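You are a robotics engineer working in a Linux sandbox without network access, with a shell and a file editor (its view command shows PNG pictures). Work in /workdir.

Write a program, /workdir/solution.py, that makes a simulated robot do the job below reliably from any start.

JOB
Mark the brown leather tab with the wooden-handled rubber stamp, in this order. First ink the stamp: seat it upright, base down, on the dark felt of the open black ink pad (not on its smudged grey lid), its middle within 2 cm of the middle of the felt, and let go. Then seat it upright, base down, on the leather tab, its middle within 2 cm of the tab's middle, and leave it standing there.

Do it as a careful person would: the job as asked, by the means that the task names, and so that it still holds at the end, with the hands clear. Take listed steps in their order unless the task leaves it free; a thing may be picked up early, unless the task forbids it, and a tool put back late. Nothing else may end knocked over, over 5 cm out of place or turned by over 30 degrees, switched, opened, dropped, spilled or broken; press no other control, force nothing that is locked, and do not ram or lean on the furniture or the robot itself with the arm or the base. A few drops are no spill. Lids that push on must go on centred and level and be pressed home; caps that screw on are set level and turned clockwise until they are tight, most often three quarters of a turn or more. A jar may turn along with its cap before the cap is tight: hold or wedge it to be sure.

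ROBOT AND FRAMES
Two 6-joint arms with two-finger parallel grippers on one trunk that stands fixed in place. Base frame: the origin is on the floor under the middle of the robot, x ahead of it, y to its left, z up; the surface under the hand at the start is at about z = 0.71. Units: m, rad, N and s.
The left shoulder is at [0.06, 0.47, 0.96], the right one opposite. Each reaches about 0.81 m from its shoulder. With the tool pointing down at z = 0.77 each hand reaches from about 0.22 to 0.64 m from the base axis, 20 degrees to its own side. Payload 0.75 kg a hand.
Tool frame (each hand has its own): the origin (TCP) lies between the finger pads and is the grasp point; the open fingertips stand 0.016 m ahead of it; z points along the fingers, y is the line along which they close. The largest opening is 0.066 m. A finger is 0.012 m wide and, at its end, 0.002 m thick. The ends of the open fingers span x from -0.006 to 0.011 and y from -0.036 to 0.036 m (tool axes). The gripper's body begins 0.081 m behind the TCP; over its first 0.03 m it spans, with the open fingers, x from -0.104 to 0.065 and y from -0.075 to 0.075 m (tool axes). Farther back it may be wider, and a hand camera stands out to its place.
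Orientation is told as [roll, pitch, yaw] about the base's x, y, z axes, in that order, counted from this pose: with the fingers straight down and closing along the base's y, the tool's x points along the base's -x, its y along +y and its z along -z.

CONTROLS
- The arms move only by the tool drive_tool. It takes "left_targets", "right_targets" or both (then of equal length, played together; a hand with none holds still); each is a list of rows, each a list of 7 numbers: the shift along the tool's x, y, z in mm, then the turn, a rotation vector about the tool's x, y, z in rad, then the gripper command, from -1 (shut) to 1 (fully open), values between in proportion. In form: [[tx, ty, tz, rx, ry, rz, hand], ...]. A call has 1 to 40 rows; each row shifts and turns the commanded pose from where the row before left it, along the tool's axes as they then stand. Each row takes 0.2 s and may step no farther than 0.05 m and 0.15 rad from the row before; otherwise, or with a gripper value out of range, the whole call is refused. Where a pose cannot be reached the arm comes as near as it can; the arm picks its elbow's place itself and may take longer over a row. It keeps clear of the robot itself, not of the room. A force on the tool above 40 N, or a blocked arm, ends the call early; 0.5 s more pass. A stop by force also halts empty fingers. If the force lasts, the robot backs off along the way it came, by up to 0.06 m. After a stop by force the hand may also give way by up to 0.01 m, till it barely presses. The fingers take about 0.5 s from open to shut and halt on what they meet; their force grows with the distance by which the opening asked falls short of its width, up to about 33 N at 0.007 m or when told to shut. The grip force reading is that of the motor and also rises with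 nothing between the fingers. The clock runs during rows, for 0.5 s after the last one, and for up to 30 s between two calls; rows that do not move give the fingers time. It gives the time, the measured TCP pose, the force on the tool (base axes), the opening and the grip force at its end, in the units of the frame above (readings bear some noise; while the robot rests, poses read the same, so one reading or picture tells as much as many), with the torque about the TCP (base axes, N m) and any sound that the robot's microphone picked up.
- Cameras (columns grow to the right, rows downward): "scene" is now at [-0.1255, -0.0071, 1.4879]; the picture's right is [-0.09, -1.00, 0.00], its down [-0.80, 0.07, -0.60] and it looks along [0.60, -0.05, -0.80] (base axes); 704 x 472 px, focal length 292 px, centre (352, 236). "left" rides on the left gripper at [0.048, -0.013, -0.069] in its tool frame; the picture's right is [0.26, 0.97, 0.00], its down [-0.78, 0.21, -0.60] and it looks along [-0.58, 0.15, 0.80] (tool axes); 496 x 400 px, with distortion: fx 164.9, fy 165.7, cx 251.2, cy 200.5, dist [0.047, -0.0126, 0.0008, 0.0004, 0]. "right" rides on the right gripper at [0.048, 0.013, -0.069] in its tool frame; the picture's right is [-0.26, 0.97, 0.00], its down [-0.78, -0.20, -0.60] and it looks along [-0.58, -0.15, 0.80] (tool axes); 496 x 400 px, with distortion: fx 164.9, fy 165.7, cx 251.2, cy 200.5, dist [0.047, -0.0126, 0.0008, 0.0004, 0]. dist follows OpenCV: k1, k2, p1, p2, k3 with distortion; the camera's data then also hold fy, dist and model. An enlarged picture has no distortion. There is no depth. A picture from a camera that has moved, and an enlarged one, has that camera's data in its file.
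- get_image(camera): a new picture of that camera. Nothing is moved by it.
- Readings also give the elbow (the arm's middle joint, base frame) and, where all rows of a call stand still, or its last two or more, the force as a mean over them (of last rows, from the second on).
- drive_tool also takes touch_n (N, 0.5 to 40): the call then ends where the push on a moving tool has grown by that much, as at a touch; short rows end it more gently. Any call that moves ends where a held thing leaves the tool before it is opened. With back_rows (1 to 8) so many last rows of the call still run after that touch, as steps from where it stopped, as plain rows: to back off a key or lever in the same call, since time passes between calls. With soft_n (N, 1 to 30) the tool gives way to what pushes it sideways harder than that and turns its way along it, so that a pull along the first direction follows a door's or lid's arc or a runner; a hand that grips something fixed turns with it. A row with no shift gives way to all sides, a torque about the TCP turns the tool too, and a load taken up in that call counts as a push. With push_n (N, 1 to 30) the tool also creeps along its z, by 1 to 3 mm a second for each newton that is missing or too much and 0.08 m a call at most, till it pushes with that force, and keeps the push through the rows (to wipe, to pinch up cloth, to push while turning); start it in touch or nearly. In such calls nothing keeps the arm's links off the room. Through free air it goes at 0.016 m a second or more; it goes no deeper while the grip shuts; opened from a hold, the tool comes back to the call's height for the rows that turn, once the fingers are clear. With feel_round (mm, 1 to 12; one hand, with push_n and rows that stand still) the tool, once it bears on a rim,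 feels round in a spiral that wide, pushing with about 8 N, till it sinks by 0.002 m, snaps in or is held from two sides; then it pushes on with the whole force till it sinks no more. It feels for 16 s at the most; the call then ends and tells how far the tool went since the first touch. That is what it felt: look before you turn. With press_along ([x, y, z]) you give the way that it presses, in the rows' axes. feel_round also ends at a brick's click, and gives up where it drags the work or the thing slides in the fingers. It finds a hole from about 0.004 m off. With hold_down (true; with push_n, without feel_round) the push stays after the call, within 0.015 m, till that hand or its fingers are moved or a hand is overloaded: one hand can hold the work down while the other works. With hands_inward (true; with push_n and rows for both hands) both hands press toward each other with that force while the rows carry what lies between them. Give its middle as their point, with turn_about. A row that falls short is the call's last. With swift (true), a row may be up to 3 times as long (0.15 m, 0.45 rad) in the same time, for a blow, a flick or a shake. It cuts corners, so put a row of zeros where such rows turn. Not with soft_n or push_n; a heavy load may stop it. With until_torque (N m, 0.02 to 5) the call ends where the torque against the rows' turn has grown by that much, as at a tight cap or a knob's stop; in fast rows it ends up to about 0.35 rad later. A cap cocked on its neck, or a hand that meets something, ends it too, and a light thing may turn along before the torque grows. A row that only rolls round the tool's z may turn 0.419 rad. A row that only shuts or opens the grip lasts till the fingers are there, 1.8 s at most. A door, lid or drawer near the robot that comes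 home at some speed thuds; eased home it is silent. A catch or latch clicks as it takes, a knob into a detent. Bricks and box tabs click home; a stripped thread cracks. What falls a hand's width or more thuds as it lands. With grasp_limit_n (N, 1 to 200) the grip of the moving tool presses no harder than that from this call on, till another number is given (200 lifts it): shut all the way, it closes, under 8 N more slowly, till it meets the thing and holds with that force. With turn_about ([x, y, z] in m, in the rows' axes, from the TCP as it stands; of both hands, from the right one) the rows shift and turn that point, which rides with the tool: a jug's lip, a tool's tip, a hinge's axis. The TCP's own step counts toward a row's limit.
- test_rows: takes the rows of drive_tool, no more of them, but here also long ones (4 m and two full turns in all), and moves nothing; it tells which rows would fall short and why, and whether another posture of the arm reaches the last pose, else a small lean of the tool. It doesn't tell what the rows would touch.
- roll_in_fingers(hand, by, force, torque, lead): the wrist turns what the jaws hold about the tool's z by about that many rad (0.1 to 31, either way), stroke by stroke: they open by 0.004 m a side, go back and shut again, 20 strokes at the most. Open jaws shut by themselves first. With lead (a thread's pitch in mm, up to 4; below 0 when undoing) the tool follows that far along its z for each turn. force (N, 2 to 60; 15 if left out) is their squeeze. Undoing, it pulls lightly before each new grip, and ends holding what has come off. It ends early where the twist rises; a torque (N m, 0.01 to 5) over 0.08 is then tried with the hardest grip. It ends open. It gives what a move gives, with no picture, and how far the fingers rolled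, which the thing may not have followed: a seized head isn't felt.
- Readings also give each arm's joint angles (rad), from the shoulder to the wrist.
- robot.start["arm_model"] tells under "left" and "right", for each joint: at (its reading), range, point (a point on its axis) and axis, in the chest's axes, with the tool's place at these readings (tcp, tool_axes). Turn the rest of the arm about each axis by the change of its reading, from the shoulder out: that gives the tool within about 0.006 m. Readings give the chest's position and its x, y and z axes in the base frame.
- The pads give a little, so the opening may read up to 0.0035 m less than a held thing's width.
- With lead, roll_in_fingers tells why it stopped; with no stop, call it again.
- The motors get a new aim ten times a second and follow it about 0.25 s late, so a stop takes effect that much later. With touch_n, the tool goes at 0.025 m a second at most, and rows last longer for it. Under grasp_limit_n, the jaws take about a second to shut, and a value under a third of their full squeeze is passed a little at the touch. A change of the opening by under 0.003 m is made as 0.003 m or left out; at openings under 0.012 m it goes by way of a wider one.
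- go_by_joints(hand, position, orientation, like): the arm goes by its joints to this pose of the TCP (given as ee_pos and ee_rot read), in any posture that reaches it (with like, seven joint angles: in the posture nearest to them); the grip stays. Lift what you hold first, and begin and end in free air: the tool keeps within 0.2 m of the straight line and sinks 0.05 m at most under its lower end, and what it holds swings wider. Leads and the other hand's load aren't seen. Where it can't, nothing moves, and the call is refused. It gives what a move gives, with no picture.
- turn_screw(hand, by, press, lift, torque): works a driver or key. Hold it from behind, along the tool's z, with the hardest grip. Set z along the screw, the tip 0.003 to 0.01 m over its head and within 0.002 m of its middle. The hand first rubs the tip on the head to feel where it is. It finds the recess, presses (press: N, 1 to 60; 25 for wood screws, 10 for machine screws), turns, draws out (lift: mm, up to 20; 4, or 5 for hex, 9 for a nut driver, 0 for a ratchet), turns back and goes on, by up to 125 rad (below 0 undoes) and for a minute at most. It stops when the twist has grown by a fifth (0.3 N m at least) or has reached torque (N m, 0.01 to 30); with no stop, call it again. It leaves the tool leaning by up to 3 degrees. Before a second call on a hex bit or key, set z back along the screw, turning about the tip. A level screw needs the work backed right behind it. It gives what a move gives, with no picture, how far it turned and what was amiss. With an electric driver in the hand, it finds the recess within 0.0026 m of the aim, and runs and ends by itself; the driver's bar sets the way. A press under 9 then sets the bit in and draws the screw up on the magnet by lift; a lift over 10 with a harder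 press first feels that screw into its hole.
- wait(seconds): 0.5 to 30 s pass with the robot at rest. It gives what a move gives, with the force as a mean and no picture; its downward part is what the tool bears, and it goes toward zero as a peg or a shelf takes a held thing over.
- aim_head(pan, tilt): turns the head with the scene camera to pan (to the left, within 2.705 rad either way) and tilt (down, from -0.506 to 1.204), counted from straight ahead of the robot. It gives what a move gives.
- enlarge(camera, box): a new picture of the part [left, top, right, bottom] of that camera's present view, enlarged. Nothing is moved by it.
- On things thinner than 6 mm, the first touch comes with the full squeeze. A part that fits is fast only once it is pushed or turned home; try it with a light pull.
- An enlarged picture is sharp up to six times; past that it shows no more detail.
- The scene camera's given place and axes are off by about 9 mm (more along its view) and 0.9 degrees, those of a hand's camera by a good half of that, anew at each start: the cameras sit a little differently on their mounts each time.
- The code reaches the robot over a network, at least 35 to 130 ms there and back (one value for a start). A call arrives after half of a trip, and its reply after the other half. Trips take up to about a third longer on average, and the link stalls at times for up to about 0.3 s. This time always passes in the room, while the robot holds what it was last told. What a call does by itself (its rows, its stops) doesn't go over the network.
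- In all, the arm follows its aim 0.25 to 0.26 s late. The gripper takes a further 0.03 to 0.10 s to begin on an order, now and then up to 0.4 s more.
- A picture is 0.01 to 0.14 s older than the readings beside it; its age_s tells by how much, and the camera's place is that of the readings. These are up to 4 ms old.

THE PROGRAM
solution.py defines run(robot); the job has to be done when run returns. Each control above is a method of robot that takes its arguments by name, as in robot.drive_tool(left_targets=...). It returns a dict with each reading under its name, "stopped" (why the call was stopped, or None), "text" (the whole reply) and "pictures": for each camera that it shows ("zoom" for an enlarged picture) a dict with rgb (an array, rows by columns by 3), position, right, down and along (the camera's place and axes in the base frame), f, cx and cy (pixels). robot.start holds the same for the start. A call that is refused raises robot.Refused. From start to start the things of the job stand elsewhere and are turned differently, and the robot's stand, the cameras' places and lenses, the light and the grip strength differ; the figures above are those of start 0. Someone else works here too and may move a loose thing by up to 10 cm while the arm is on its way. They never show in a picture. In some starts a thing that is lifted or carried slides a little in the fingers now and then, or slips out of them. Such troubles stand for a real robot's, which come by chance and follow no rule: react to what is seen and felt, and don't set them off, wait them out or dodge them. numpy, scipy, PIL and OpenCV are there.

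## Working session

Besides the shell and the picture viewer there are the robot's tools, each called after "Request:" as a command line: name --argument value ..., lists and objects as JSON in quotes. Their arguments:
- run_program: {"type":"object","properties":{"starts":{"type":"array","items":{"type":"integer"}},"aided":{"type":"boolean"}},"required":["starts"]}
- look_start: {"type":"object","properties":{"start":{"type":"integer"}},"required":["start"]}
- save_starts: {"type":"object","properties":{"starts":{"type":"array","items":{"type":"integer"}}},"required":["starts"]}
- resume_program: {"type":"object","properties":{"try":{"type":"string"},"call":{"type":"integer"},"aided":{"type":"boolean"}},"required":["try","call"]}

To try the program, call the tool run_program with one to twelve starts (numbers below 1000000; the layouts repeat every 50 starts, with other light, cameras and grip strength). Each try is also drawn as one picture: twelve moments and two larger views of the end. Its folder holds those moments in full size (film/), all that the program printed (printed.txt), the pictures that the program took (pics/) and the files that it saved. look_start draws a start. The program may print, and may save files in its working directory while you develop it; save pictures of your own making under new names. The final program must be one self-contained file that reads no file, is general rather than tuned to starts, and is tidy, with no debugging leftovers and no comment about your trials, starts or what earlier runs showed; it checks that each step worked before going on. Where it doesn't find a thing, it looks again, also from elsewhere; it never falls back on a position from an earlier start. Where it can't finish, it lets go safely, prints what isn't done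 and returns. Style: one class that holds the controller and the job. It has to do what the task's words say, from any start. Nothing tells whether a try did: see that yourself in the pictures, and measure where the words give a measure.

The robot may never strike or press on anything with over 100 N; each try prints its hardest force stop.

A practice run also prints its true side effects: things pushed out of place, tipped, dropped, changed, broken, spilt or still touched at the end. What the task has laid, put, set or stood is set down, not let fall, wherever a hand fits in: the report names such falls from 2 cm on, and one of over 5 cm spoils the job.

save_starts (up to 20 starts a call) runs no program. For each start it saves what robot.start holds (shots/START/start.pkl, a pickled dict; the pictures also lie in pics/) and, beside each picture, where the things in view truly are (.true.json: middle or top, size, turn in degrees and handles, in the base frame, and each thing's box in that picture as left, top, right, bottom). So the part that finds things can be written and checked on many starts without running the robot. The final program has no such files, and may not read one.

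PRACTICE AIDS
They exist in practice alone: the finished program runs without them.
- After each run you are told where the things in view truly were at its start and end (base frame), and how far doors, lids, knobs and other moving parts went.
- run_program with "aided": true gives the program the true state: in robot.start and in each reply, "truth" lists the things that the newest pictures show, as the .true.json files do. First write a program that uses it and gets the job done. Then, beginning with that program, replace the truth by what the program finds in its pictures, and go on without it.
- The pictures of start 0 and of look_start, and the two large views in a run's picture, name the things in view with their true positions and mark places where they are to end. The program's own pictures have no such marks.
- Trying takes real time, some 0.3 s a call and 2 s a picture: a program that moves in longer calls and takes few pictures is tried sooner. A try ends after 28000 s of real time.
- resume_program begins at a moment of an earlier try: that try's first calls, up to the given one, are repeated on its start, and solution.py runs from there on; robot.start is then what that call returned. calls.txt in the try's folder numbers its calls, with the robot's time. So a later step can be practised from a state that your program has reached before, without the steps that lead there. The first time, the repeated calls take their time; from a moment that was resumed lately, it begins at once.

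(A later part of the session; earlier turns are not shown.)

```bash
cd /workdir; cat dev/job.py
```

```text
"""Ink the rubber stamp on its pad, then leave it standing on the leather tab.

Things are found by matching the outlines of small 3-D models in the pictures: the scene camera
gives their rough places, a hand's camera guides the last centimetres. A pose is a pair
(rotation matrix, position), and a pixel is a complex number, column + 1j * row.
"""
from itertools import product
from types import SimpleNamespace

import cv2
import numpy as np
from scipy.spatial.transform import Rotation

UP = np.array([0.0, 0.0, 1.0])
DOWN = np.diag([-1.0, 1.0, -1.0])
TABLE = 0.71
KNOB = 0.062 * UP  # the middle of the stamp's knob over its base; the stamp's pose is that of the knob
SIDES = {'left': 1, 'right': -1}


# Geometry

def turn(vector):
    return Rotation.from_rotvec(vector).as_matrix()


def turn_between(start, end):
    return Rotation.from_matrix(end @ start.T).as_rotvec()


def placed(points, pose):
    return points @ pose[0].T + pose[1]


def compose(outer, inner):
    return outer[0] @ inner[0], placed(inner[1], outer)


def inverse(pose):
    return pose[0].T, -pose[1] @ pose[0]


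def shifted(pose, shift):
    return pose[0], pose[1] + shift


def between(start, end, share):
    return (turn(share * turn_between(start[0], end[0])) @ start[0],
            start[1] + share * (end[1] - start[1]))


def apart(a, b):
    """Level distance between two poses."""
    return np.linalg.norm((a[1] - b[1])[:2])


def lean(pose):
    return np.arccos(np.clip(pose[0][2, 2], -1, 1))


def grid(xs, ys, z=0.0):
    return np.array([[x, y, z] for x in xs for y in ys])


# Models: convex parts, nearest the top first, given in mm from the middle of the underside

def slab(length, width, corner, layers, y=0):
    """A box with round corners; layers are (height, inset)."""
    return np.array([[sx * (length / 2 - corner + (corner - inset) * np.cos(a)),
                      sy * (width / 2 - corner + (corner - inset) * np.sin(a)) + y, z]
                     for z, inset in layers for sx in (1, -1) for sy in (1, -1)
                     for a in np.linspace(0, np.pi / 2, 5)]) / 1000


def lathe(profile):
    """A turned part; the profile is (radius, height)."""
    return np.array([[r * np.cos(a), r * np.sin(a), z] for r, z in profile
                     for a in np.arange(24) * np.pi / 12]) / 1000


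def patch(length, width, z, y=0):
    return grid(np.linspace(-length, length, 6) / 2000,
                (np.linspace(-width, width, 4) / 2 + y) / 1000, z / 1000)


def rests(step, span, pitch=(0, 0, 0), height=0):
    """Poses in which a thing can rest on a level top, turned in steps of degrees."""
    return [(turn(UP * yaw) @ turn(np.radians(pitch)), UP * height / 1000)
            for yaw in np.radians(np.arange(0, span, step))]


# tint: red over green, green over blue and brightness, as logarithms less the table's; roughness.
# shading: how much an edge of brightness counts beside one of colour.
# seams: whether a part's outline shows against the parts after it.
# found: the least score of a fit that is taken for the thing.
STAMP = SimpleNamespace(
    name='stamp', step=0.003, yaw_step=12, shading=1.0, seams=True, found=0.42,
    tint=(-0.11, -0.39, 0.1, 2), tint_range=(0.09, 0.18, 0.5, 3),
    parts=[part - KNOB for part in (
        lathe([(16 * np.cos(a), 62 + 16 * np.sin(a)) for a in np.radians(range(0, 90, 17))]
              + [(15.4, 57), (11.5, 49), (6.8, 39)]),
        lathe([(8.7, 18.5), (8.4, 21.5), (6.6, 33), (6.6, 42)]),
        slab(62, 31.5, 3.5, [(4, 3.5), (5, 1), (7.5, 0), (15, 0), (17.5, 1), (18.5, 3.5)]))],
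    skin=np.vstack([patch(48, 18, 14)[::2], patch(14, 14, 62)[::2]]) - KNOB,
    rests=(rests(12, 180, height=62) + rests(12, 360, (90, 0, 0), 16)
           + rests(12, 360, (0, 109, 0), 16)))
PAD = SimpleNamespace(
    name='ink pad', step=0.005, yaw_step=6, shading=0.1, seams=False, found=0.5, seat=0.014,
    tint=(-0.36, -0.75, -0.3, 2), tint_range=(0.13, 0.25, 0.8, 2),
    parts=[slab(108.5, 69, 3, [(0, 0), (16, 0)]), slab(108.5, 84.5, 3, [(0, 0), (8, 0)], 66)],
    skin=np.vstack([patch(88, 50, 14), patch(88, 50, 2, 72)]), rests=rests(6, 360))
TAB = SimpleNamespace(
    name='leather tab', step=0.003, yaw_step=12, shading=0.5, seams=False, found=0.55, seat=0.003,
    tint=(-0.06, -0.62, -0.2, 2), tint_range=(0.08, 0.2, 0.3, 2),
    parts=[slab(69.7, 29.7, 8.3, [(2, 0), (3, 0)])], skin=patch(56, 18, 3), rests=rests(12, 180))

# Tool frame: outline of the open +y fingertip, the whole finger, and corners of the gripper's body.
FINGERTIP = np.array([[12.3, 40.9, 0], [9, 33.3, 16], [-1, 33.3, 16], [-9.9, 35.7, -8]]) / 1000
FINGER = np.array([[9, 33, 16], [-1, 33, 16], [21, 60, -42], [-26, 38, -50], [-26, 70, -50]]) / 1000
BODY = np.array([[x, y, z] for x in (-104, 65) for y in (-50, 50) for z in (-81, -110)]
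                + [[0, y, z] for y in (-85, 85) for z in (-50, -110)]
                + [[x, y, z] for x, z in ((80, -75), (66, -54)) for y in (-35, 35)]) / 1000
DECK = grid((0.05, 0.17), (-0.6, 0.6), 0.86)

NOTHING = SimpleNamespace(score=0, match=0)


# Pictures

def make_view(picture):
    """A picture's camera, its colours against the table's, and its edges against its grain."""
    rgb = cv2.GaussianBlur(picture['rgb'].astype(np.float32), (0, 0), 1.1) + 8
    red, green, blue = rgb.transpose(2, 0, 1)
    total = red + green + blue
    layers = np.dstack([blue / total, green / total, np.log(total)])
    slope = cv2.Sobel(layers, -1, 1, 0) + 1j * cv2.Sobel(layers, -1, 0, 1)
    slope /= np.median(np.abs(slope[::3, ::3]), axis=(0, 1)) + 1e-4
    colour = np.log(np.dstack([red / green, green / blue, total]))
    warmth = colour[..., 0] + colour[..., 1]
    colour -= np.median(colour[warmth > np.percentile(warmth, 96) - 0.25], axis=0)
    power = (np.abs(slope) ** 2).sum(2)
    roughness = cv2.medianBlur((10 * np.log1p(power)).astype(np.uint8), 21) / np.float32(10)
    return SimpleNamespace(
        eye=np.array(picture['position'], float), f=picture['f'],
        axes=np.array([picture['right'], picture['down'], picture['along']]),
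        centre=complex(picture['cx'] - 0.5, picture['cy'] - 0.5), slope=slope,
        field=(slope ** 2).sum(2) / (power + 16), tint=np.dstack([colour, roughness]),
        clear=np.ones(total.shape, np.float32))


def project(view, points):
    c = (points - view.eye) @ view.axes.T
    return view.centre + view.f * (c[..., 0] + 1j * c[..., 1]) / np.maximum(c[..., 2], 0.005)


def sample(image, pixels):
    if np.iscomplexobj(image):
        pairs = image.view(np.float32).reshape(*image.shape[:2], -1)
        return sample(pairs, pixels).view(np.complex64).reshape(pixels.shape + image.shape[2:])
    maps = [np.atleast_2d(part).astype(np.float32) for part in (pixels.real, pixels.imag)]
    return cv2.remap(image, *maps, cv2.INTER_LINEAR).reshape(pixels.shape + image.shape[2:])


def hull(pixels):
    corners = np.c_[pixels.real, pixels.imag].astype(np.float32)
    return cv2.convexHull(corners, returnPoints=False).ravel()


def hiding(view, parts, pose=(np.eye(3), np.zeros(3))):
    """The view without what these parts hide."""
    clear = view.clear.copy()
    for part in parts:
        pixels = project(view, placed(part, pose))
        pixels = pixels[hull(pixels)]
        corners = np.c_[pixels.real, pixels.imag].round().astype(np.int32)
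        cv2.fillConvexPoly(clear, corners, 0)
        cv2.polylines(clear, [corners], True, 0, 5)
    return SimpleNamespace(**{**vars(view), 'clear': clear})


def likeness(tint, middle, spread):
    """1 where the colour is within the range, falling to 0 outside it."""
    excess = np.maximum(np.abs(tint - np.float32(middle)) / np.float32(spread) - 1, 0)
    return np.exp(-2 * (excess ** 2).sum(-1))


def outline(view, model, pose, count):
    """Points on the model's outline and the outline's normals in the picture."""
    rims = []
    for part in model.parts:
        points = placed(part, pose)
        pixels = project(view, points)
        order = hull(pixels)
        order = np.r_[order, order[0]]
        rims.append((points[order], pixels[order], np.diff(pixels[order])))
    gap = sum(np.abs(sides).sum() for _, _, sides in rims) / count
    found, normals = [], []
    for i, (corners, _, sides) in enumerate(rims):
        run = np.r_[0, np.cumsum(np.abs(sides))]
        marks = np.arange(gap / 2, run[-1], gap)
        k = np.searchsorted(run, marks) - 1
        share = (marks - run[k]) / np.abs(sides[k])
        points = corners[k] + share[:, None] * (corners[k + 1] - corners[k])
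        pixels = project(view, points)[:, None]
        keep = np.ones(len(points), bool)
        for _, rim, walls in rims[:i] + ([] if model.seams else rims[i + 1:]):
            keep &= (((pixels - rim[:-1]) * np.conj(walls)).imag / np.abs(walls)).min(1) < -1.5
        found.append(points[keep])
        normals.append((-1j * sides[k] / np.abs(sides[k]))[keep])
    return np.vstack(found), np.concatenate(normals)


def edges(view, pixels, normals, reach, shading):
    """For each outline pixel, the way to the best edge along its normal and that edge's weight."""
    steps = np.arange(-int(2.5 * reach) - 1, int(2.5 * reach) + 1.1, 0.5)
    probes = pixels[:, None] + normals[:, None] * steps
    slope = sample(view.slope, probes) * np.conj(normals)[:, None, None] * [1, 1, shading]
    across = (slope.real ** 2).sum(2)
    weight = np.maximum(across - (slope.imag ** 2).sum(2), 0) / (across + 16)
    weight *= (across > np.roll(across, 1, 1)) & (across >= np.roll(across, -1, 1))
    weight *= (sample(view.clear, probes) > 0.99) & (sample(view.clear, pixels) > 0.99)[:, None]
    merit = weight * across ** 0.15 * np.exp(-0.5 * (steps / reach) ** 2)
    rows, k = np.arange(len(pixels)), merit[:, 1:-1].argmax(1) + 1
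    a, b, c = across[rows, k - 1], across[rows, k], across[rows, k + 1]
    return steps[k] + 0.25 * np.clip((a - c) / (a - 2 * b + c - 1e-9), -1, 1), weight[rows, k]


def align(view, trace, pose, spread, shading=1.0, reaches=(8, 6, 5, 4, 3, 2, 2, 1.5)):
    """Draw an outline, trace(pose), onto the edges; spread tells how well the pose is known.

    Gives the new pose, how well the visible outline matches, and the share that is visible.
    """
    start, firmness = pose, np.array(spread) ** -2.0
    for reach in reaches:
        points, normals = trace(pose)
        offset, weight = edges(view, project(view, points), normals, reach, shading)
        c = (points - view.eye) @ view.axes.T
        depthwise = -(normals.real * c[:, 0] + normals.imag * c[:, 1]) / c[:, 2]
        pull = np.c_[normals.real, normals.imag, depthwise] * view.f / c[:, 2:] @ view.axes
        gain = np.c_[pull, np.cross(points - pose[1], pull)]
        back = np.r_[start[1] - pose[1], turn_between(pose[0], start[0])]
        change = np.zeros(6)
        for _ in range(4):
            weighted = gain.T * weight / (4 + (4 * (offset - gain @ change) / reach) ** 2)
            change = np.linalg.solve(weighted @ gain + np.diag(firmness),
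                                     weighted @ offset + back * firmness)
        pose = turn(change[3:]) @ pose[0], pose[1] + change[:3]
    points, normals = trace(pose)
    pixels = project(view, points)
    leeway = max(1.2, 0.0006 * view.f / np.linalg.norm(pose[1] - view.eye))
    offset, weight = edges(view, pixels, normals, 1.25 * leeway, shading)
    visible = sample(view.clear, pixels) > 0.99
    facing = (normals * np.exp(1j * np.pi / 8 * np.arange(8))[:, None]).real ** 2
    matches = facing @ (weight * np.exp(-0.5 * (offset / leeway) ** 2)) / (facing @ visible + 0.5)
    return pose, (matches.mean() + matches.min()) / 2, visible.mean()


def fit(view, model, pose, spread):
    """Refine a pose; the score weighs outline, colour and how much of the thing is in sight."""
    pose, match, visible = align(view, lambda at: outline(view, model, at, 160), pose, spread,
                                 model.shading)
    skin = project(view, placed(model.skin, pose))
    clear = sample(view.clear, skin)
    alike = likeness(sample(view.tint, skin), model.tint, model.tint_range)
    colour = (alike @ clear + 0.5) / (clear.sum() + 1)
    score = match * min(1, colour / 0.7) * min(1, visible / 0.7) ** 0.7
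    return SimpleNamespace(pose=pose, score=score, match=match, visible=visible, view=view)


def search(view, model, poses, spots, spread, keep=8):
    """The best fit of the model in one of these poses, with its middle over one of the spots."""
    distance = np.linalg.norm(spots.mean(0) - view.eye)
    blur = 0.6 * model.step * view.f / distance
    field = cv2.GaussianBlur(np.dstack([view.field.real, view.field.imag]) * view.clear[..., None],
                             (0, 0), blur).view(np.complex64)[..., 0]
    alike = likeness(view.tint, model.tint, model.tint_range) * view.clear
    near = cv2.blur(alike, (int(6 * blur),) * 2)
    cells = np.round((spots[:, :2] - spots[:, :2].mean(0)) / (0.3 * distance)) @ [1, 1000]
    leads = []
    for cell in np.unique(cells):
        group = spots[cells == cell]
        group = group[sample(near, project(view, group + UP * 0.01)) > 0.15]
        if len(group) == 0:
            continue
        middle = group.mean(0)
        shifts = (group - middle)[:, None]
        for turned, lift in poses:
            pose = turned, middle + lift - turned @ model.skin.mean(0) * [1, 1, 0]
            points, normals = outline(view, model, pose, 56)
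            pixels = project(view, points + shifts)
            match = (sample(field, pixels) * np.conj(normals ** 2)).real.sum(1)
            match /= np.maximum(sample(view.clear, pixels).sum(1), 0.6 * len(points))
            skin = project(view, placed(model.skin, pose) + shifts)
            match *= sample(alike, skin).sum(1) / np.maximum(sample(view.clear, skin).sum(1), 6)
            k = match.argmax()
            leads.append((match[k], shifted(pose, shifts[k, 0])))
    leads.sort(key=lambda lead: -lead[0])
    fits = [fit(view, model, pose, spread) for _, pose in leads[:keep]]
    return max(fits, key=lambda found: found.score, default=NOTHING)


def felt_first(found, spread, trust=0.0):
    """The pad looks much the same turned half round: take the way with the felt the darker half."""
    view = found.view
    other = fit(view, PAD, compose(found.pose, (turn(UP * np.pi), np.array([0, 0.0735, 0]))), spread)
    skin = project(view, placed(PAD.skin, found.pose))
    tint = sample(view.tint, skin)
    bare = (likeness(tint, PAD.tint, PAD.tint_range) > 0.5) & (sample(view.clear, skin) > 0.99)
    felt, lid = (half[use] for half, use in zip(np.split(tint[:, 2], 2), np.split(bare, 2)))
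    darker = np.median(lid) - np.median(felt) if min(len(felt), len(lid)) >= 3 else 0
    return found if trust + darker + found.score - other.score >= 0 else other


def fingertip_outline(view, pose):
    points, normals = [], []
    for side in (1, -1):
        corners = placed((FINGERTIP * [1, side, 1])[::side], pose)
        for a, b, count in zip(corners, corners[1:], (12, 6, 12)):
< truncated lines 320-513 >
...hose of these things whose places are known."""
        for model in models:
            if model.name in self.where:
                view = hiding(view, model.parts, self.where[model.name])
        return view

    def scan(self, model, views, spread):
        """Search whole views for a thing, and note its pose if it is there."""
        best = NOTHING
        for view, middle in views:
            span = np.arange(-0.27, 0.27, model.step)
            spots = grid(span, span) + middle
            if model is STAMP and PAD.name in self.where:
                on_pad = np.abs(placed(spots, inverse(self.where[PAD.name]))[:, :2]) < [0.054, 0.035]
                spots[on_pad.all(1), 2] += PAD.seat
            view = self.bare(view, STAMP) if model is TAB else view
            best = max(best, search(view, model, model.rests, spots, spread), key=lambda f: f.score)
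        if best.score > model.found:
            self.where[model.name] = (felt_first(best, spread) if model is PAD else best).pose

    def survey(self, needed):
        """Find the things afresh with the hands out of the way; look round for any that is needed."""
        for hand in SIDES:
            self.park(hand)
        camera = make_view(self.robot.get_image(camera='scene')['pictures']['scene'])
        self.overview = [self.scene_tile(camera, y) for y in (0.2, -0.2)]
        self.where = {}
        for model in (PAD, STAMP, TAB):
            self.scan(model, self.overview, self.SCENE_SPREAD)
        for x, y in product((0.33, 0.45), (0.1, -0.1, 0.35, -0.35)):
            missing = [model for model in needed if model.name not in self.where]
            if not missing:
                return
            hand = 'left' if y > 0 else 'right'
            self.move(hand, (DOWN, np.array([x, y, 0.92])), 0.02, 0.045)
            views = [(self.look(hand), np.array([x, y, TABLE]))]
            for model in missing:
                self.scan(model, views, self.HAND_SPREAD)
            self.park(hand)

    def track(self, view, model):
        """Find a thing in a hand's view, near its noted pose or else farther off; note the new one."""
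        turned, place = self.where[model.name]
        middle = place + turned @ model.skin.mean(0) * [1, 1, 0]

        def within(radius, turns):
            span = np.arange(-radius, radius, model.step)
            poses = [(turn(UP * np.radians(k * model.yaw_step)) @ turned, UP * lift)
                     for k in range(-turns, turns + 1) for lift in (-0.008, 0, 0.008)]
            return search(view, model, poses, grid(span, span) + middle, self.HAND_SPREAD)

        best = within(0.036, 1)
        near = best.score > model.found or (best.match > 0.7 and best.score > 0.3)
        if best.score < model.found + 0.15:
            far = within(0.14, 180 // model.yaw_step)
            if far.score > max(model.found, best.score + 0.1 * near):
                best, near = far, False
            elif not near:
                return False
        if model is PAD:
            best = felt_first(best, self.HAND_SPREAD, trust=0.2 * near)
        self.where[model.name] = best.pose
        return True

    def look_past_load(self):
        """Measure how the stamp now sits in the fingers; give the view of what lies beyond it."""
        view, tool = self.look(self.load.hand), self.tool(self.load.hand)
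        turned, knob = compose(tool, self.load.pose)
        opening = self.reading[self.load.hand + '_opening']
        slides = (0,) if abs(opening - self.load.opening) < 0.0007 else (0, 0.006, 0.012, 0.018)
        as_it_was = fit(view, STAMP, (turned, knob), (0.0007,) * 3 + (0.01,) * 3)
        best = max((fit(view, STAMP, (turn(tool[0][:, 1] * swing) @ turned, knob - UP * slide),
                        (0.003,) * 3 + (0.08,) * 3)
                    for slide, swing in product(slides, (0, -0.2, 0.2))), key=lambda f: f.match)
        if best.match > max(as_it_was.match + 0.06, 0.4):
            self.load.pose, self.load.opening = compose(inverse(tool), best.pose), opening
        return hiding(view, STAMP.parts, compose(tool, self.load.pose))

    def clutter(self, points, *others):
        """The share of these table points that did not look like bare table, bar the others."""
        share = 0
        for view, _ in self.overview:
            pixels = project(view, points * [1, 1, 0] + UP * TABLE)
            wood = likeness(sample(view.tint, pixels), (-0.04, -0.1, 0, 2), (0.13, 0.3, 0.6, 2.5))
            share = max(share, np.mean((1 - wood) * sample(view.clear, pixels)))
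        return share

    # Planning

    def seats(self, target):
        """The two poses in which the stamp stands squarely on the middle of the target."""
        return [compose(self.where[target.name], (turn(UP * yaw), UP * target.seat + KNOB))
                for yaw in (0, np.pi)]

    def grip_pose(self, turned, standoff=0.0):
        return turned, self.where[STAMP.name][1] - turned @ (self.GRIP + UP * standoff)

    def choose_grip(self, seats, kept=None):
        """The hand and tool attitude that take the stamp to one of the seats most easily, or None."""
        stamp, options = self.where[STAMP.name], []
        for choice in product(SIDES, range(-150, 151, 15), range(0, 57, 8)):
            hand, heading, tilt = choice
            turned = attitude(heading, tilt)
            grip = self.grip_pose(turned)
            cost = strain(hand, grip)
            if cost == np.inf:
                continue
            cost += 0.5 * way_strain(hand, parking(hand), self.grip_pose(turned, 0.08))
            cost += (tilt / 17) ** 2 - 2 * (kept is not None and choice == kept.choice)
            cost += 6 * self.clutter(placed(grid((-0.015, 0, 0.015), (-0.05, -0.04, 0.04, 0.05)), grip))
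            held = compose(inverse(stamp), grip)
            for seat in seats:
                place = compose(seat, held)
                way = way_strain(hand, shifted(grip, UP * self.CARRY), shifted(place, UP * self.CARRY))
                options.append(SimpleNamespace(cost=cost + way + 0.5 * strain(hand, place), hand=hand,
                                               choice=choice, turned=turned, seat=seat))
        return min((o for o in options if o.cost < np.inf), key=lambda o: o.cost, default=None)

    def plan(self, target, kept=None):
        """A grip that serves for the target, else one for a free spot that both hands reach."""
        for model in (STAMP, target):
            if model.name not in self.where:
                raise RuntimeError(f'the {model.name} was not found')
        plan = self.choose_grip(self.seats(target), kept)
        if plan:
            plan.direct = True
            return plan
        raise RuntimeError(f'no hand can take the stamp to the {target.name}')

    # The job

    def pick_up(self, target):
        """Home in on the knob by the hand's camera, grip it and lift the stamp."""
        plan = self.plan(target)
        for _ in range(4):
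            hover, before = self.grip_pose(plan.turned, 0.08), self.where[STAMP.name]
            self.move(plan.hand, hover, 0.008, 0.04)
            if not self.track(self.look(plan.hand), STAMP):
                raise RuntimeError('the stamp is no longer where it was seen')
            if apart(before, self.where[STAMP.name]) < 0.055:
                # A small difference lies in the cameras, and holds for the target too.
                error = (self.where[STAMP.name][1] - before[1]) * [1, 1, 0]
                self.where[target.name] = shifted(self.where[target.name], error)
            old, plan = plan, self.plan(target, plan)
            if plan.hand != old.hand:
                self.park(old.hand)
            elif plan.choice == old.choice and apart(before, self.where[STAMP.name]) < 0.025:
                break
        hand = plan.hand
        for standoff in (0.035, 0, 0, 0, 0):
            before = self.where[STAMP.name]
            self.move(hand, self.grip_pose(plan.turned, standoff), 0.002 if standoff == 0 else 0.004,
                      0.015)
            if not self.track(self.look(hand), STAMP) or apart(before, self.where[STAMP.name]) > 0.02:
                raise RuntimeError('the stamp moved as the hand came down')
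            held = compose(inverse(self.tool(hand)), self.where[STAMP.name])
            miss = held[1] - self.GRIP
            if (np.abs(miss) < [0.003, 0.0025, 0.0035]).all():
                break
        if np.abs(miss).max() > 0.007:
            raise RuntimeError('the fingers could not be set round the knob')
        self.set_grip(hand, -1.0)
        if not 0.02 < self.reading[hand + '_opening'] < 0.035:
            raise RuntimeError('the fingers did not close on the knob')
        self.load = SimpleNamespace(hand=hand, pose=shifted(held, [0, -miss[1], 0]),
                                    home=self.where[STAMP.name],
                                    opening=self.reading[hand + '_opening'])
        lift = max(TABLE + self.CARRY + KNOB[2] - self.load.home[1][2], 0.025)
        self.move(hand, shifted(self.tool(hand), UP * lift), 0.005, 0.012)
        return plan

    def holding_at(self, seat, height):
        """The tool pose that holds the stamp this far over a seat."""
        return compose(shifted(seat, UP * height), inverse(self.load.pose))

    def viewpoint(self, target, goal, view, tried):
        """A new tool pose near the goal from which the fingers and the stamp hide little of the target."""
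        hand, tool = self.load.hand, self.tool(self.load.hand)

        def cost(pose):
            seen_as = compose(tool, compose(inverse(pose), self.where[target.name]))
            rim = outline(view, target, seen_as, 40)[0] + grid((-0.01, 0.01), (-0.01, 0.01))[:, None]
            under = placed(patch(90, 60, 0), compose(pose, self.load.pose))
            return (10 * (1 - sample(view.clear, project(view, rim)).mean()) + 15 * apart(pose, goal)
                    + 0.3 * strain(hand, pose) + 6 * self.clutter(under)
                    + 20 * sum(apart(pose, other) < 0.05 for other in tried))

        ring = [turn(UP * a) @ [r, 0, 0] for r in (0.03, 0.06) for a in np.arange(12) * np.pi / 6]
        return min([goal] + [shifted(goal, shift) for shift in ring], key=cost)

    def bring_over(self, target):
        """Carry the stamp over the target, following it if it has been moved; give the seat."""
        hand, height = self.load.hand, self.CARRY - target.seat
        view, tried = self.look_past_load(), []
        for _ in range(7):
            expected = self.where[target.name]
            spot = self.viewpoint(target, self.holding_at(self.easiest_seat(target), height), view, tried)
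            self.move(hand, spot, 0.005)
            view = self.look_past_load()
            if not self.track(view, target):
                tried.append(spot)
                if len(tried) == 3:
                    break
            elif apart(expected, self.where[target.name]) < 0.02:
                self.move(hand, self.holding_at(self.easiest_seat(target), height - 0.008), 0.004, 0.015)
                view, expected = self.look_past_load(), self.where[target.name]
                close = fit(view, target, expected, (0.004, 0.004, 0.003, 0.02, 0.02, 0.05))
                if close.match > 0.55 and close.visible > 0.25:
                    self.where[target.name] = close.pose
                else:
                    self.track(view, target)
                if apart(expected, self.where[target.name]) < 0.012:
                    return self.easiest_seat(target)
        raise RuntimeError(f'the {target.name} is no longer where it was seen')

    def easiest_seat(self, target):
        hand, seats = self.load.hand, self.seats(target)
        costs = [way_strain(hand, self.tool(hand), self.holding_at(seat, 0.02)) for seat in seats]
        if min(costs) == np.inf:
            raise RuntimeError(f'the {target.name} is out of reach with this grip')
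        return seats[np.argmin(costs)]

    def set_down(self, seat):
        """Lower the stamp until it bears on the seat, let go and draw the hand back."""
        hand = self.load.hand
        self.move(hand, self.holding_at(seat, 0.010), 0.003, 0.012)
        for force in (4, 7):
            self.drive(hand, [np.zeros(6)] * 12, push_n=force,
                       press_along=(-UP @ self.aim[hand]).tolist())
            self.look_past_load()
            if compose(self.tool(hand), self.load.pose)[1][2] < seat[1][2] + 0.006:
                break
        self.where[STAMP.name], self.load = compose(self.tool(hand), self.load.pose), None
        for grip in (0.15, 1.0):
            self.set_grip(hand, grip)
        now = self.tool(hand)
        self.move(hand, shifted(now, -0.06 * now[0][:, 2]), 0.008)

    def transfer(self, target):
        """Pick the stamp up and stand it on the target; tell whether it was seen to get there."""
        plan = self.pick_up(target)
        seat = self.bring_over(target)
        self.set_down(seat)
        if not self.track(self.look(plan.hand), STAMP):
            raise RuntimeError('the stamp is not standing where it was put')
        return apart(self.where[STAMP.name], seat) < self.TOLERANCE

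    def stands_on(self, target):
        """Whether the last survey shows the stamp upright on the target; it may cover the tab."""
        stamp, place = self.where.get(STAMP.name), self.where.get(target.name)
        if stamp is None or lean(stamp) > 0.15:
            return False
        return target is TAB if place is None else apart(stamp, place) < self.TOLERANCE

    def put_back(self):
        """Stand a stamp that is still held where it was taken from."""
        if self.load:
            self.move(self.load.hand, self.holding_at(self.load.home, 0.03), 0.005)
            self.set_down(self.load.home)

    def seat_on(self, target):
        for _ in range(self.ATTEMPTS):
            seated = False
            try:
                try:
                    seated = self.transfer(target)
                except (RuntimeError, self.robot.Refused) as trouble:
                    print(f'Starting the step again: {trouble}.')
                    self.put_back()
                self.survey([STAMP] if seated and target is TAB else [STAMP, target])
            except (RuntimeError, self.robot.Refused) as trouble:
                print(f'Starting the step again: {trouble}.')
                continue
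            if seated and self.stands_on(target):
                return True
        return False

    def run(self):
        self.robot.aim_head(pan=0.0, tilt=0.97)
        self.survey([STAMP, PAD, TAB])
        if not self.seat_on(PAD):
            print('Not done: the stamp is not inked and the tab is not marked.')
        elif not self.seat_on(TAB):
            print('Not done: the stamp is inked, but it does not stand on the tab.')
        else:
            print('Done: the stamp is inked and stands on the tab.')


def run(robot):
    StampJob(robot).run()
```

```bash
cd /workdir; cat dev/exp1.py; cat dev/hook.py; cat dev/build.sh; cut -c1-170 runs/009_start1/trace.txt | tail -60; cat runs/009_start1/printed.txt | tail -20
```

```text
def run(robot):
    global _J
    np.set_printoptions(suppress=True,linewidth=200)
    if 'arm_model' not in robot.start: robot.start['arm_model']=pickle.load(open('/workdir/shots/1/start.pkl','rb'))['arm_model']; _say('no arm model')
    r=_Robot(robot); _T['truth']=robot.start.get('truth') or []
    j=_J=_Job(r)
    def rep(tag):
        j.look(h); t=_true('rubber stamp','handles'); T=j.tool(h)
        _say(tag,'tilt',t['tilt'],'foot',t['foot_top_z'],'knob',((np.ravel(t['handles'])-T[1])@T[0]*1000).round(1),'open',j.reading[h+'_opening'],j.reading[h+'_gripper_force'])
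    try:
        j.robot.aim_head(pan=0.,tilt=.97); j.survey([STAMP])
        S=j.where['stamp']; h='left'
        ax=S[0][:,2]; head=np.degrees(np.arctan2(ax[1],ax[0])); head=(head+90)%180-90
        R=attitude(head,0); j.GRIP=np.array([.001,0,.004]); _say(head,strain(h,j.grip_pose(R)))
        for so in(.08,.035,.008,0):
            j.move(h,j.grip_pose(R,so),.002,.03 if so>.05 else .015); j.track(j.look(h),STAMP)
        rep('at')
        j.grip[h]=-1.; j.drive(h,[np.zeros(6)]*8,grasp_limit_n=2); rep('shut')
        for k in range(4):
            j.move(h,shifted(j.tool(h),UP*.02),.004,.005); rep('up%d'%k)
        j.drive(h,[np.zeros(6)]*8,grasp_limit_n=1); rep('1N')
    except Exception: _say(traceback.format_exc())
    finally: pickle.dump(_LOG,open('log.pkl','wb'))


# ---- development hook: logs pictures, fits and (when aided) the truth ----
import pickle, time, traceback
_LOG=[]; _T={'truth':[]}; _F=open('trace.txt','w')
def _say(*a): print(*a,file=_F,flush=True)
def _true(name,key):
    t=[t for t in _T['truth'] if t['name']==name and key in t]
    return t[0] if t else None
_KEY={'stamp':('rubber stamp','handles'),'ink pad':('ink pad','top'),'leather tab':('leather tab','centre')}
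class _Robot:
    def __init__(s,r): s._r=r; s.Refused=r.Refused; s.start=r.start; s.n=0
    def __getattr__(s,k):
        f=getattr(s._r,k)
        def g(**kw):
            z=f(**kw); s.n+=1
            for t in z.get('truth') or []:
                old=[u for u in _T['truth'] if (u['name'],'top' in u)==(t['name'],'top' in t)]
                if old and 'centre' in t and t['name'] in('ink pad','leather tab') and np.linalg.norm(np.array(t['centre'])-old[0]['centre'])>.004: _say('TRUE MOVE',t['name'],old[0]['centre'],t['centre'],old[0]['yaw'],t['yaw'])
                _T['truth']=[u for u in _T['truth'] if u not in old]+[t]
            if k=='enlarge':
                c=dict(z['pictures']['zoom']); c['png']=cv2.imencode('.png',c.pop('rgb'))[1]
                _LOG.append(dict(tag=sys._getframe(3).f_code.co_name,cam=kw['camera'],pic=c,truth=_T['truth'],seen=z.get('truth'),call=s.n,fits=[],mount=dict(_J.mount),where=dict(_J.where),load=_J.load and dict(vars(_J.load)),
                    r={a:b for a,b in _J.reading.items() if a not in('pictures','truth','arm_model')}))
            if k=='drive_tool' and (z['stopped'] or 'short' in z['text']): _say('  STOP',s.n,z['stopped'],z['text'].split('\n')[-1][:300])
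            return z
        return g
import sys
def _err(m,pose):
    t=_true(*_KEY[m.name])
    if not t: return ''
    q=pose[1] if m is STAMP else pose[1]+UP*m.seat
    return 'err %s yaw %.0f lean %.0f/%s'%(((q-np.array(t[_KEY[m.name][1]]).ravel())*1000).round(),(np.degrees(np.arctan2(pose[0][1,0],pose[0][0,0]))-t['yaw']+90)%180-90,np.degrees(lean(pose)),t.get('tilt'))
_mv=make_view
def make_view(p):
    v=_mv(p); v.idx=len(_LOG)-1; return v
_search=search
def search(view,model,poses,spots,spread,**kw):
    t0=time.time(); f=_search(view,model,poses,spots,spread,**kw)
    if f.score>0:
        _LOG[view.idx]['fits'].append((model.name,f.pose,f.score))
        if f.score>.35 or len(spots)<10000: _say('    pic',view.idx,model.name,len(poses),'%.2f v%.1f'%(f.score,f.visible),(f.pose[1]*1000).round(),_err(model,f.pose),'%.1fs'%(time.time()-t0))
    return f
class _Job(StampJob):
    def move(s,hand,goal,*a,**k):
        n=s.robot.n; r=super().move(hand,goal,*a,**k)
        _say('  move',sys._getframe(1).f_code.co_name,hand[0],s.robot.n-n,'calls, off',((s.tool(hand)[1]-goal[1])*1000).round(1),'call',s.robot.n) if s.robot.n>n and sys._getframe(1).f_code.co_name!='park' else 0
        return r
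    def plan(s,*a):
        t0=time.time(); p=super().plan(*a); _say('plan',p.choice,'%.1f'%p.cost,'direct',p.direct,'%.1fs'%(time.time()-t0),'t',s.reading['t']); return p
    def look_past_load(s):
        v=super().look_past_load(); h=s.load.hand; t=_true('rubber stamp','handles'); P=compose(s.tool(h),s.load.pose)
        f=fit(hiding(SimpleNamespace(**{**vars(v),'clear':np.ones_like(v.clear)}),s.fingers(h),s.tool(h)),STAMP,P,s.HAND_SPREAD); _LOG[-1]['fits'].append(('stamp',P,f.score))
        _say('    pic',len(_LOG)-1,'held %.2f v%.1f'%(f.match,f.visible),(s.load.pose[1]*1000).round(1),'open',s.reading[h+'_opening'],s.reading[h+'_gripper_force'],'foot %.3f'%(P[1][2]-.062),t and t['foot_top_z'][0],_err(STAMP,P),'Fz',s.reading[h+'_wrist_force'][2])
        return v
    def stands_on(s,target):
        r=super().stands_on(target); a,b=_true('rubber stamp','handles'),_true(*_KEY[target.name])
        o='' if not(a and b) else 'TRUE off %s yaw %.0f tilt %s'%(((np.ravel(a['handles'])-np.ravel(b[_KEY[target.name][1]]))[:2]*1000).round(),(a['yaw']-b['yaw']+90)%180-90,a['tilt'])
        _say('RESULT',target.name,r,o,'t',s.reading['t'],'mount',{h[0]:((m[0]*1000).round(1),round(float(m[1]),2)) for h,m in s.mount.items()}); return r
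def run(robot):
    global _J
    np.set_printoptions(suppress=True,linewidth=200)
    r=_Robot(robot); _T['truth']=robot.start.get('truth') or []
    _J=_Job(r)
    try: _J.run()
    except Exception: _say(traceback.format_exc()); raise
    finally: pickle.dump(_LOG,open('log.pkl','wb'))
cd /workdir; cat dev/job.py dev/hook.py > solution.py; python3 -m py_compile solution.py
    pic 1 ink pad 60 0.62 v1.0 [ 392. -142.  713.] err [-29. -54.   3.] yaw -0 lean 0/None 0.9s
    pic 0 stamp 75 0.66 v1.0 [290. 107. 728.] err [ 7. 15.  2.] yaw -0 lean 90/89 4.8s
    pic 1 leather tab 15 0.89 v0.9 [ 269. -253.  716.] err [ 0. 12.  7.] yaw -0 lean 0/0 0.2s
-5.163214965916268 0.32642054576024077
  move run l 4 calls, off [-1.2 -0.6 -1.5] call 8
    pic 2 stamp 9 0.67 v0.9 [282.  82. 727.] err [ -1. -10.   1.] yaw -5 lean 91/89 0.1s
  move run l 4 calls, off [-1.  -0.5 -0.3] call 13
    pic 3 stamp 9 0.58 v1.0 [281.  82. 727.] err [ -2. -10.   1.] yaw -4 lean 90/89 0.2s
  move run l 1 calls, off [1.5 0.8 0.6] call 15
    pic 4 stamp 9 0.54 v1.0 [279.  82. 727.] err [ -4. -10.   1.] yaw -5 lean 90/89 0.2s
    pic 4 stamp 93 0.54 v1.0 [279.  83. 727.] err [-4. -9.  1.] yaw -5 lean 90/89 2.2s
  move run l 1 calls, off [ 0.7 -0.1  1. ] call 17
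    pic 5 stamp 9 0.54 v1.0 [279.  82. 726.] err [ -4. -10.   0.] yaw -5 lean 91/89 0.1s
    pic 5 stamp 93 0.53 v1.0 [279.  82. 726.] err [ -4. -10.   0.] yaw -5 lean 91/89 1.8s
at tilt 89 foot [0.709, 0.742] knob [-1.3  9.9  5.9] open 0.066 0.0
shut tilt 89 foot [0.709, 0.742] knob [-2.5 10.6  3.8] open 0.0305 2.1
  move run l 2 calls, off [-1.1  0.1 -0.9] call 23
up0 tilt 68 foot [0.708, 0.767] knob [-2.5 10.5  2.9] open 0.0305 1.7
  move run l 2 calls, off [ 0.9 -2.4  1.2] call 26
up1 tilt 40 foot [0.708, 0.79] knob [-3.7 10.   4. ] open 0.0307 1.5
  move run l 2 calls, off [ 1.7 -2.5  0.9] call 29
up2 tilt 16 foot [0.721, 0.81] knob [-5.   9.6  5. ] open 0.0302 2.2
  move run l 2 calls, off [-0.4 -0.1  1. ] call 32
up3 tilt 16 foot [0.742, 0.831] knob [-5.4  9.8  4.9] open 0.0302 2.2
1N tilt 16 foot [0.743, 0.832] knob [-4.8  9.6  5.1] open 0.0302 2.4
```

```bash
cd /workdir; sed -n 315,520p dev/job.py
```

```text
    points, normals = [], []
    for side in (1, -1):
        corners = placed((FINGERTIP * [1, side, 1])[::side], pose)
        for a, b, count in zip(corners, corners[1:], (12, 6, 12)):
            way = project(view, b) - project(view, a)
            points += list(np.linspace(a, b, count + 4)[2:-2])
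            normals += [1j * way / abs(way)] * count
    return np.array(points), np.array(normals)


def camera_offset(view, tool):
    """How far a hand's camera sits from its told place (tool axes), from the open fingertips."""
    points, normals = fingertip_outline(view, tool)
    span = np.arange(-0.02, 0.0201, 0.001)
    shifts = np.array(list(product(span, span[6:-6], span[::2]))) @ tool[0].T
    pixels = project(view, points + shifts[:, None])
    outside, inside = (sample(view.tint[..., 2].copy(), pixels + k * normals) for k in (2.5, -2.5))
    guess = shifted(tool, shifts[np.clip(outside - inside, -0.5, 0.5).mean(1).argmax()])
    pose, match, _ = align(view, lambda at: fingertip_outline(view, at), guess,
                           (0.005,) * 3 + (1e-4,) * 3, reaches=(2, 2, 1.5))
    return (tool[1] - pose[1]) @ tool[0], match


# Arm postures

def attitude(heading, tilt):
    """The fingers down, leaning outward by tilt toward the heading (degrees)."""
    return turn(UP * np.radians(heading)) @ turn([0, -np.radians(tilt), 0]) @ DOWN


def parking(hand):
    return DOWN, np.array([0.36, 0.42 * SIDES[hand], 0.98])


def strain(hand, pose):
    """How awkward a tool pose is for the arm; infinite where it is out of reach or not clear."""
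    upper, fore, wrist = 0.306, 0.300, 0.200
    fingers = pose[0][:, 2]
    arm = pose[1] - wrist * fingers - [0.06, 0.47 * SIDES[hand], 0.96]
    reach = np.linalg.norm(arm)
    body = placed(BODY, pose)
    deck_gap = np.maximum(body[:, 0] - 0.165, body[:, 2] - 0.87).min()
    if not 0.15 < reach < 0.597 or deck_gap < 0 or body[:, 2].min() < TABLE + 0.025:
        return np.inf
    outward = arm * [1, 1, 0] / np.hypot(*arm[:2])
    slope = (np.arcsin(arm[2] / reach)
             - np.arccos((reach ** 2 + fore ** 2 - upper ** 2) / (2 * reach * fore)))
    forearm = outward * np.cos(slope) + UP * np.sin(slope)
    hinge = np.cross(forearm, fingers)
    hinge /= np.linalg.norm(hinge) + 1e-9
    cosines = forearm @ fingers, hinge[1] * outward[0] - hinge[0] * outward[1], hinge @ pose[0][:, 1]
    bend, twist, roll = np.arccos(np.clip(cosines, -1, 1))
    if not 0.3 < bend < 2.05 or twist > 1.6 or roll > 2.6:
        return np.inf
    terms = (reach - 0.53) / 0.04, (0.7 - bend) / 0.25, twist, roll / 1.6, (0.04 - deck_gap) / 0.02
    return (np.maximum(terms, 0) ** 2).sum()


def way_strain(hand, start, end):
    """The strain at the end of a straight move, with that along it and its turn."""
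    cost = strain(hand, end)
    if cost < np.inf:
        cost += 0.5 * max(strain(hand, between(start, end, share)) for share in (0.25, 0.5, 0.75))
    return cost + (np.linalg.norm(turn_between(start[0], end[0])) / 2) ** 2


class StampJob:
    """Drives the arms and does the job. A step that fails raises RuntimeError and is begun anew."""

    JOINTS = [0, 1, 3, 4, 5, 6]
    PLAY = np.array([3, 17, 8, 2, 5, 4]) / 1000  # rad by which friction holds a joint behind its aim
    GRIP = np.array([0.001, 0, -0.010])  # the knob in the tool frame, where the fingers cage it
    CARRY = 0.038  # height of the carried stamp over the table
    TOLERANCE = 0.013  # how far from the middle the stamp may be seen to stand
    SCENE_SPREAD = (0.01, 0.01, 0.005, 0.01, 0.01, 0.2)
    HAND_SPREAD = (0.01, 0.01, 0.01, 0.06, 0.06, 0.2)
    ATTEMPTS = 8

    def __init__(self, robot):
        self.robot = robot
        self.reading = robot.start
        self.arms = robot.start['arm_model']
        self.aim = {hand: self.tool(hand)[0] for hand in SIDES}
        self.slack = {hand: np.zeros(6) for hand in SIDES}
        self.grip = {hand: 1.0 for hand in SIDES}
        self.mount = {hand: (np.zeros(3), 0.0) for hand in SIDES}
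        self.where = {}
        self.overview = []
        self.load = None

    # Moving

    def tool(self, hand):
        turned = Rotation.from_euler('xyz', self.reading[hand + '_ee_rot']).as_matrix()
        return turned @ DOWN, np.array(self.reading[hand + '_ee_pos'])

    def joints(self, hand):
        return np.array(self.reading[hand + '_joint angles'])[self.JOINTS]

    def jacobian(self, hand):
        arm, link = self.arms[hand], (np.eye(3), np.zeros(3))
        axes, points = [], []
        for i, angle in zip(self.JOINTS, self.joints(hand)):
            axis, point = np.array(arm['axis'][i]), np.array(arm['point'][i])
            axes.append(link[0] @ axis)
            points.append(placed(point, link))
            turned = turn(axis * (angle - arm['at'][i]))
            link = compose(link, (turned, point - turned @ point))
        return np.c_[np.cross(axes, placed(np.array(arm['tcp']), link) - points), axes].T

    def drive(self, hand, twists, **options):
        """One call of drive_tool; each twist is a shift and a turn in base axes."""
        rows, aim, before = [], self.aim[hand], self.joints(hand)
        for twist in twists:
            rows.append([*(1000 * twist[:3] @ aim).tolist(), *(twist[3:] @ aim).tolist(),
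                         self.grip[hand]])
            aim = turn(twist[3:]) @ aim
        self.reading = self.robot.drive_tool(**{hand + '_targets': rows}, **options)
        self.aim[hand] = aim
        moved = self.joints(hand) - before
        self.slack[hand] = np.where(np.abs(moved) > 0.0025, np.sign(moved) * self.PLAY,
                                    self.slack[hand])
        if self.reading['stopped']:
            self.aim[hand], self.slack[hand] = self.tool(hand)[0], np.zeros(6)
        if self.load and self.reading[self.load.hand + '_opening'] < 0.012:
            self.load = None
            raise RuntimeError('the stamp slipped out of the fingers')
        if self.reading['stopped']:
            raise RuntimeError(f"the {hand} arm was stopped: {self.reading['stopped']}")

    def step(self, hand, goal, stride):
        """Go a short way, first taking up the friction play of the joints that change direction."""
        now, jacobian = self.tool(hand), self.jacobian(hand)
        twist = np.r_[goal[1] - now[1], turn_between(now[0], goal[0])]
        change = np.linalg.solve(jacobian.T @ jacobian + 1e-5 * np.eye(6), jacobian.T @ twist)
        slack = np.where(np.abs(change) > 0.002, np.sign(change) * self.PLAY, self.slack[hand])
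        take_up = jacobian @ (slack - self.slack[hand])
        self.slack[hand] = slack
        count = int(max(np.linalg.norm(twist[:3]) / stride, np.linalg.norm(twist[3:]) / 0.13)) + 1
        self.drive(hand, [take_up] + [twist / count] * count)

    def move(self, hand, goal, within=0.004, stride=0.02):
        """Go straight to a tool pose, at stride metres a row, and close in on it by the readings."""
        start = self.tool(hand)
        legs = int(max(np.linalg.norm(goal[1] - start[1]) / (4 * stride),
                       np.linalg.norm(turn_between(start[0], goal[0])) / 0.8)) + 1
        for leg in range(1, legs + 5):
            if np.linalg.norm(goal[1] - self.tool(hand)[1]) < within and \
                    np.linalg.norm(turn_between(self.tool(hand)[0], goal[0])) < 10 * within:
                return
            waypoint = between(start, goal, min(leg / legs, 1))
            self.step(hand, waypoint, stride)
            if np.linalg.norm(waypoint[1] - self.tool(hand)[1]) > 0.035:
                self.aim[hand] = self.tool(hand)[0]
                raise RuntimeError(f'the {hand} arm did not get where it was sent')

    def set_grip(self, hand, grip):
        self.grip[hand] = grip
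        self.drive(hand, [np.zeros(6)])

    def park(self, hand):
        """Open the empty hand and take it up and out to its side."""
        if self.grip[hand] < 1:
            self.set_grip(hand, 1.0)
        now = self.tool(hand)
        if now[1][2] < 0.86:
            self.move(hand, shifted(now, UP * (0.88 - now[1][2])), 0.012, 0.03)
        self.move(hand, parking(hand), 0.02, 0.045)

    # Looking

    def enlarged(self, camera, box):
        reply = self.robot.enlarge(camera=camera, box=[float(edge) for edge in box])
        return make_view(reply['pictures']['zoom'])

    def fingers(self, hand):
        finger = FINGER + [0, (self.reading[hand + '_opening'] - 0.066) / 2, 0]
        return [finger, finger * [1, -1, 1]]

    def look(self, hand):
        """A view from the hand's camera, set right against the fingertips."""
        view, tool = self.enlarged(hand, (58, 0, 438, 302)), self.tool(hand)
        if self.grip[hand] == 1 and self.mount[hand][1] < 0.8:
            self.mount[hand] = max(self.mount[hand], camera_offset(view, tool), key=lambda m: m[1])
        view.eye += tool[0] @ self.mount[hand][0]
        return hiding(view, self.fingers(hand), tool)

    def scene_tile(self, camera, y):
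        """An enlarged view of the table about this y, and the middle of what it shows."""
        middle = np.array([0.40, y, TABLE])
        pixel = project(camera, middle + UP * 0.02)
        rows, columns = camera.clear.shape
        half = 0.32 * camera.f * np.array([1, rows / columns])
        centre = np.clip([pixel.real, pixel.imag], half, [columns, rows] - half)
        return hiding(self.enlarged('scene', [*(centre - half), *(centre + half)]), [DECK]), middle

    def bare(self, view, *models):
        """The view without those of these things whose places are known."""
        for model in models:
            if model.name in self.where:
                view = hiding(view, model.parts, self.where[model.name])
        return view

    def scan(self, model, views, spread):
        """Search whole views for a thing, and note its pose if it is there."""
        best = NOTHING
```

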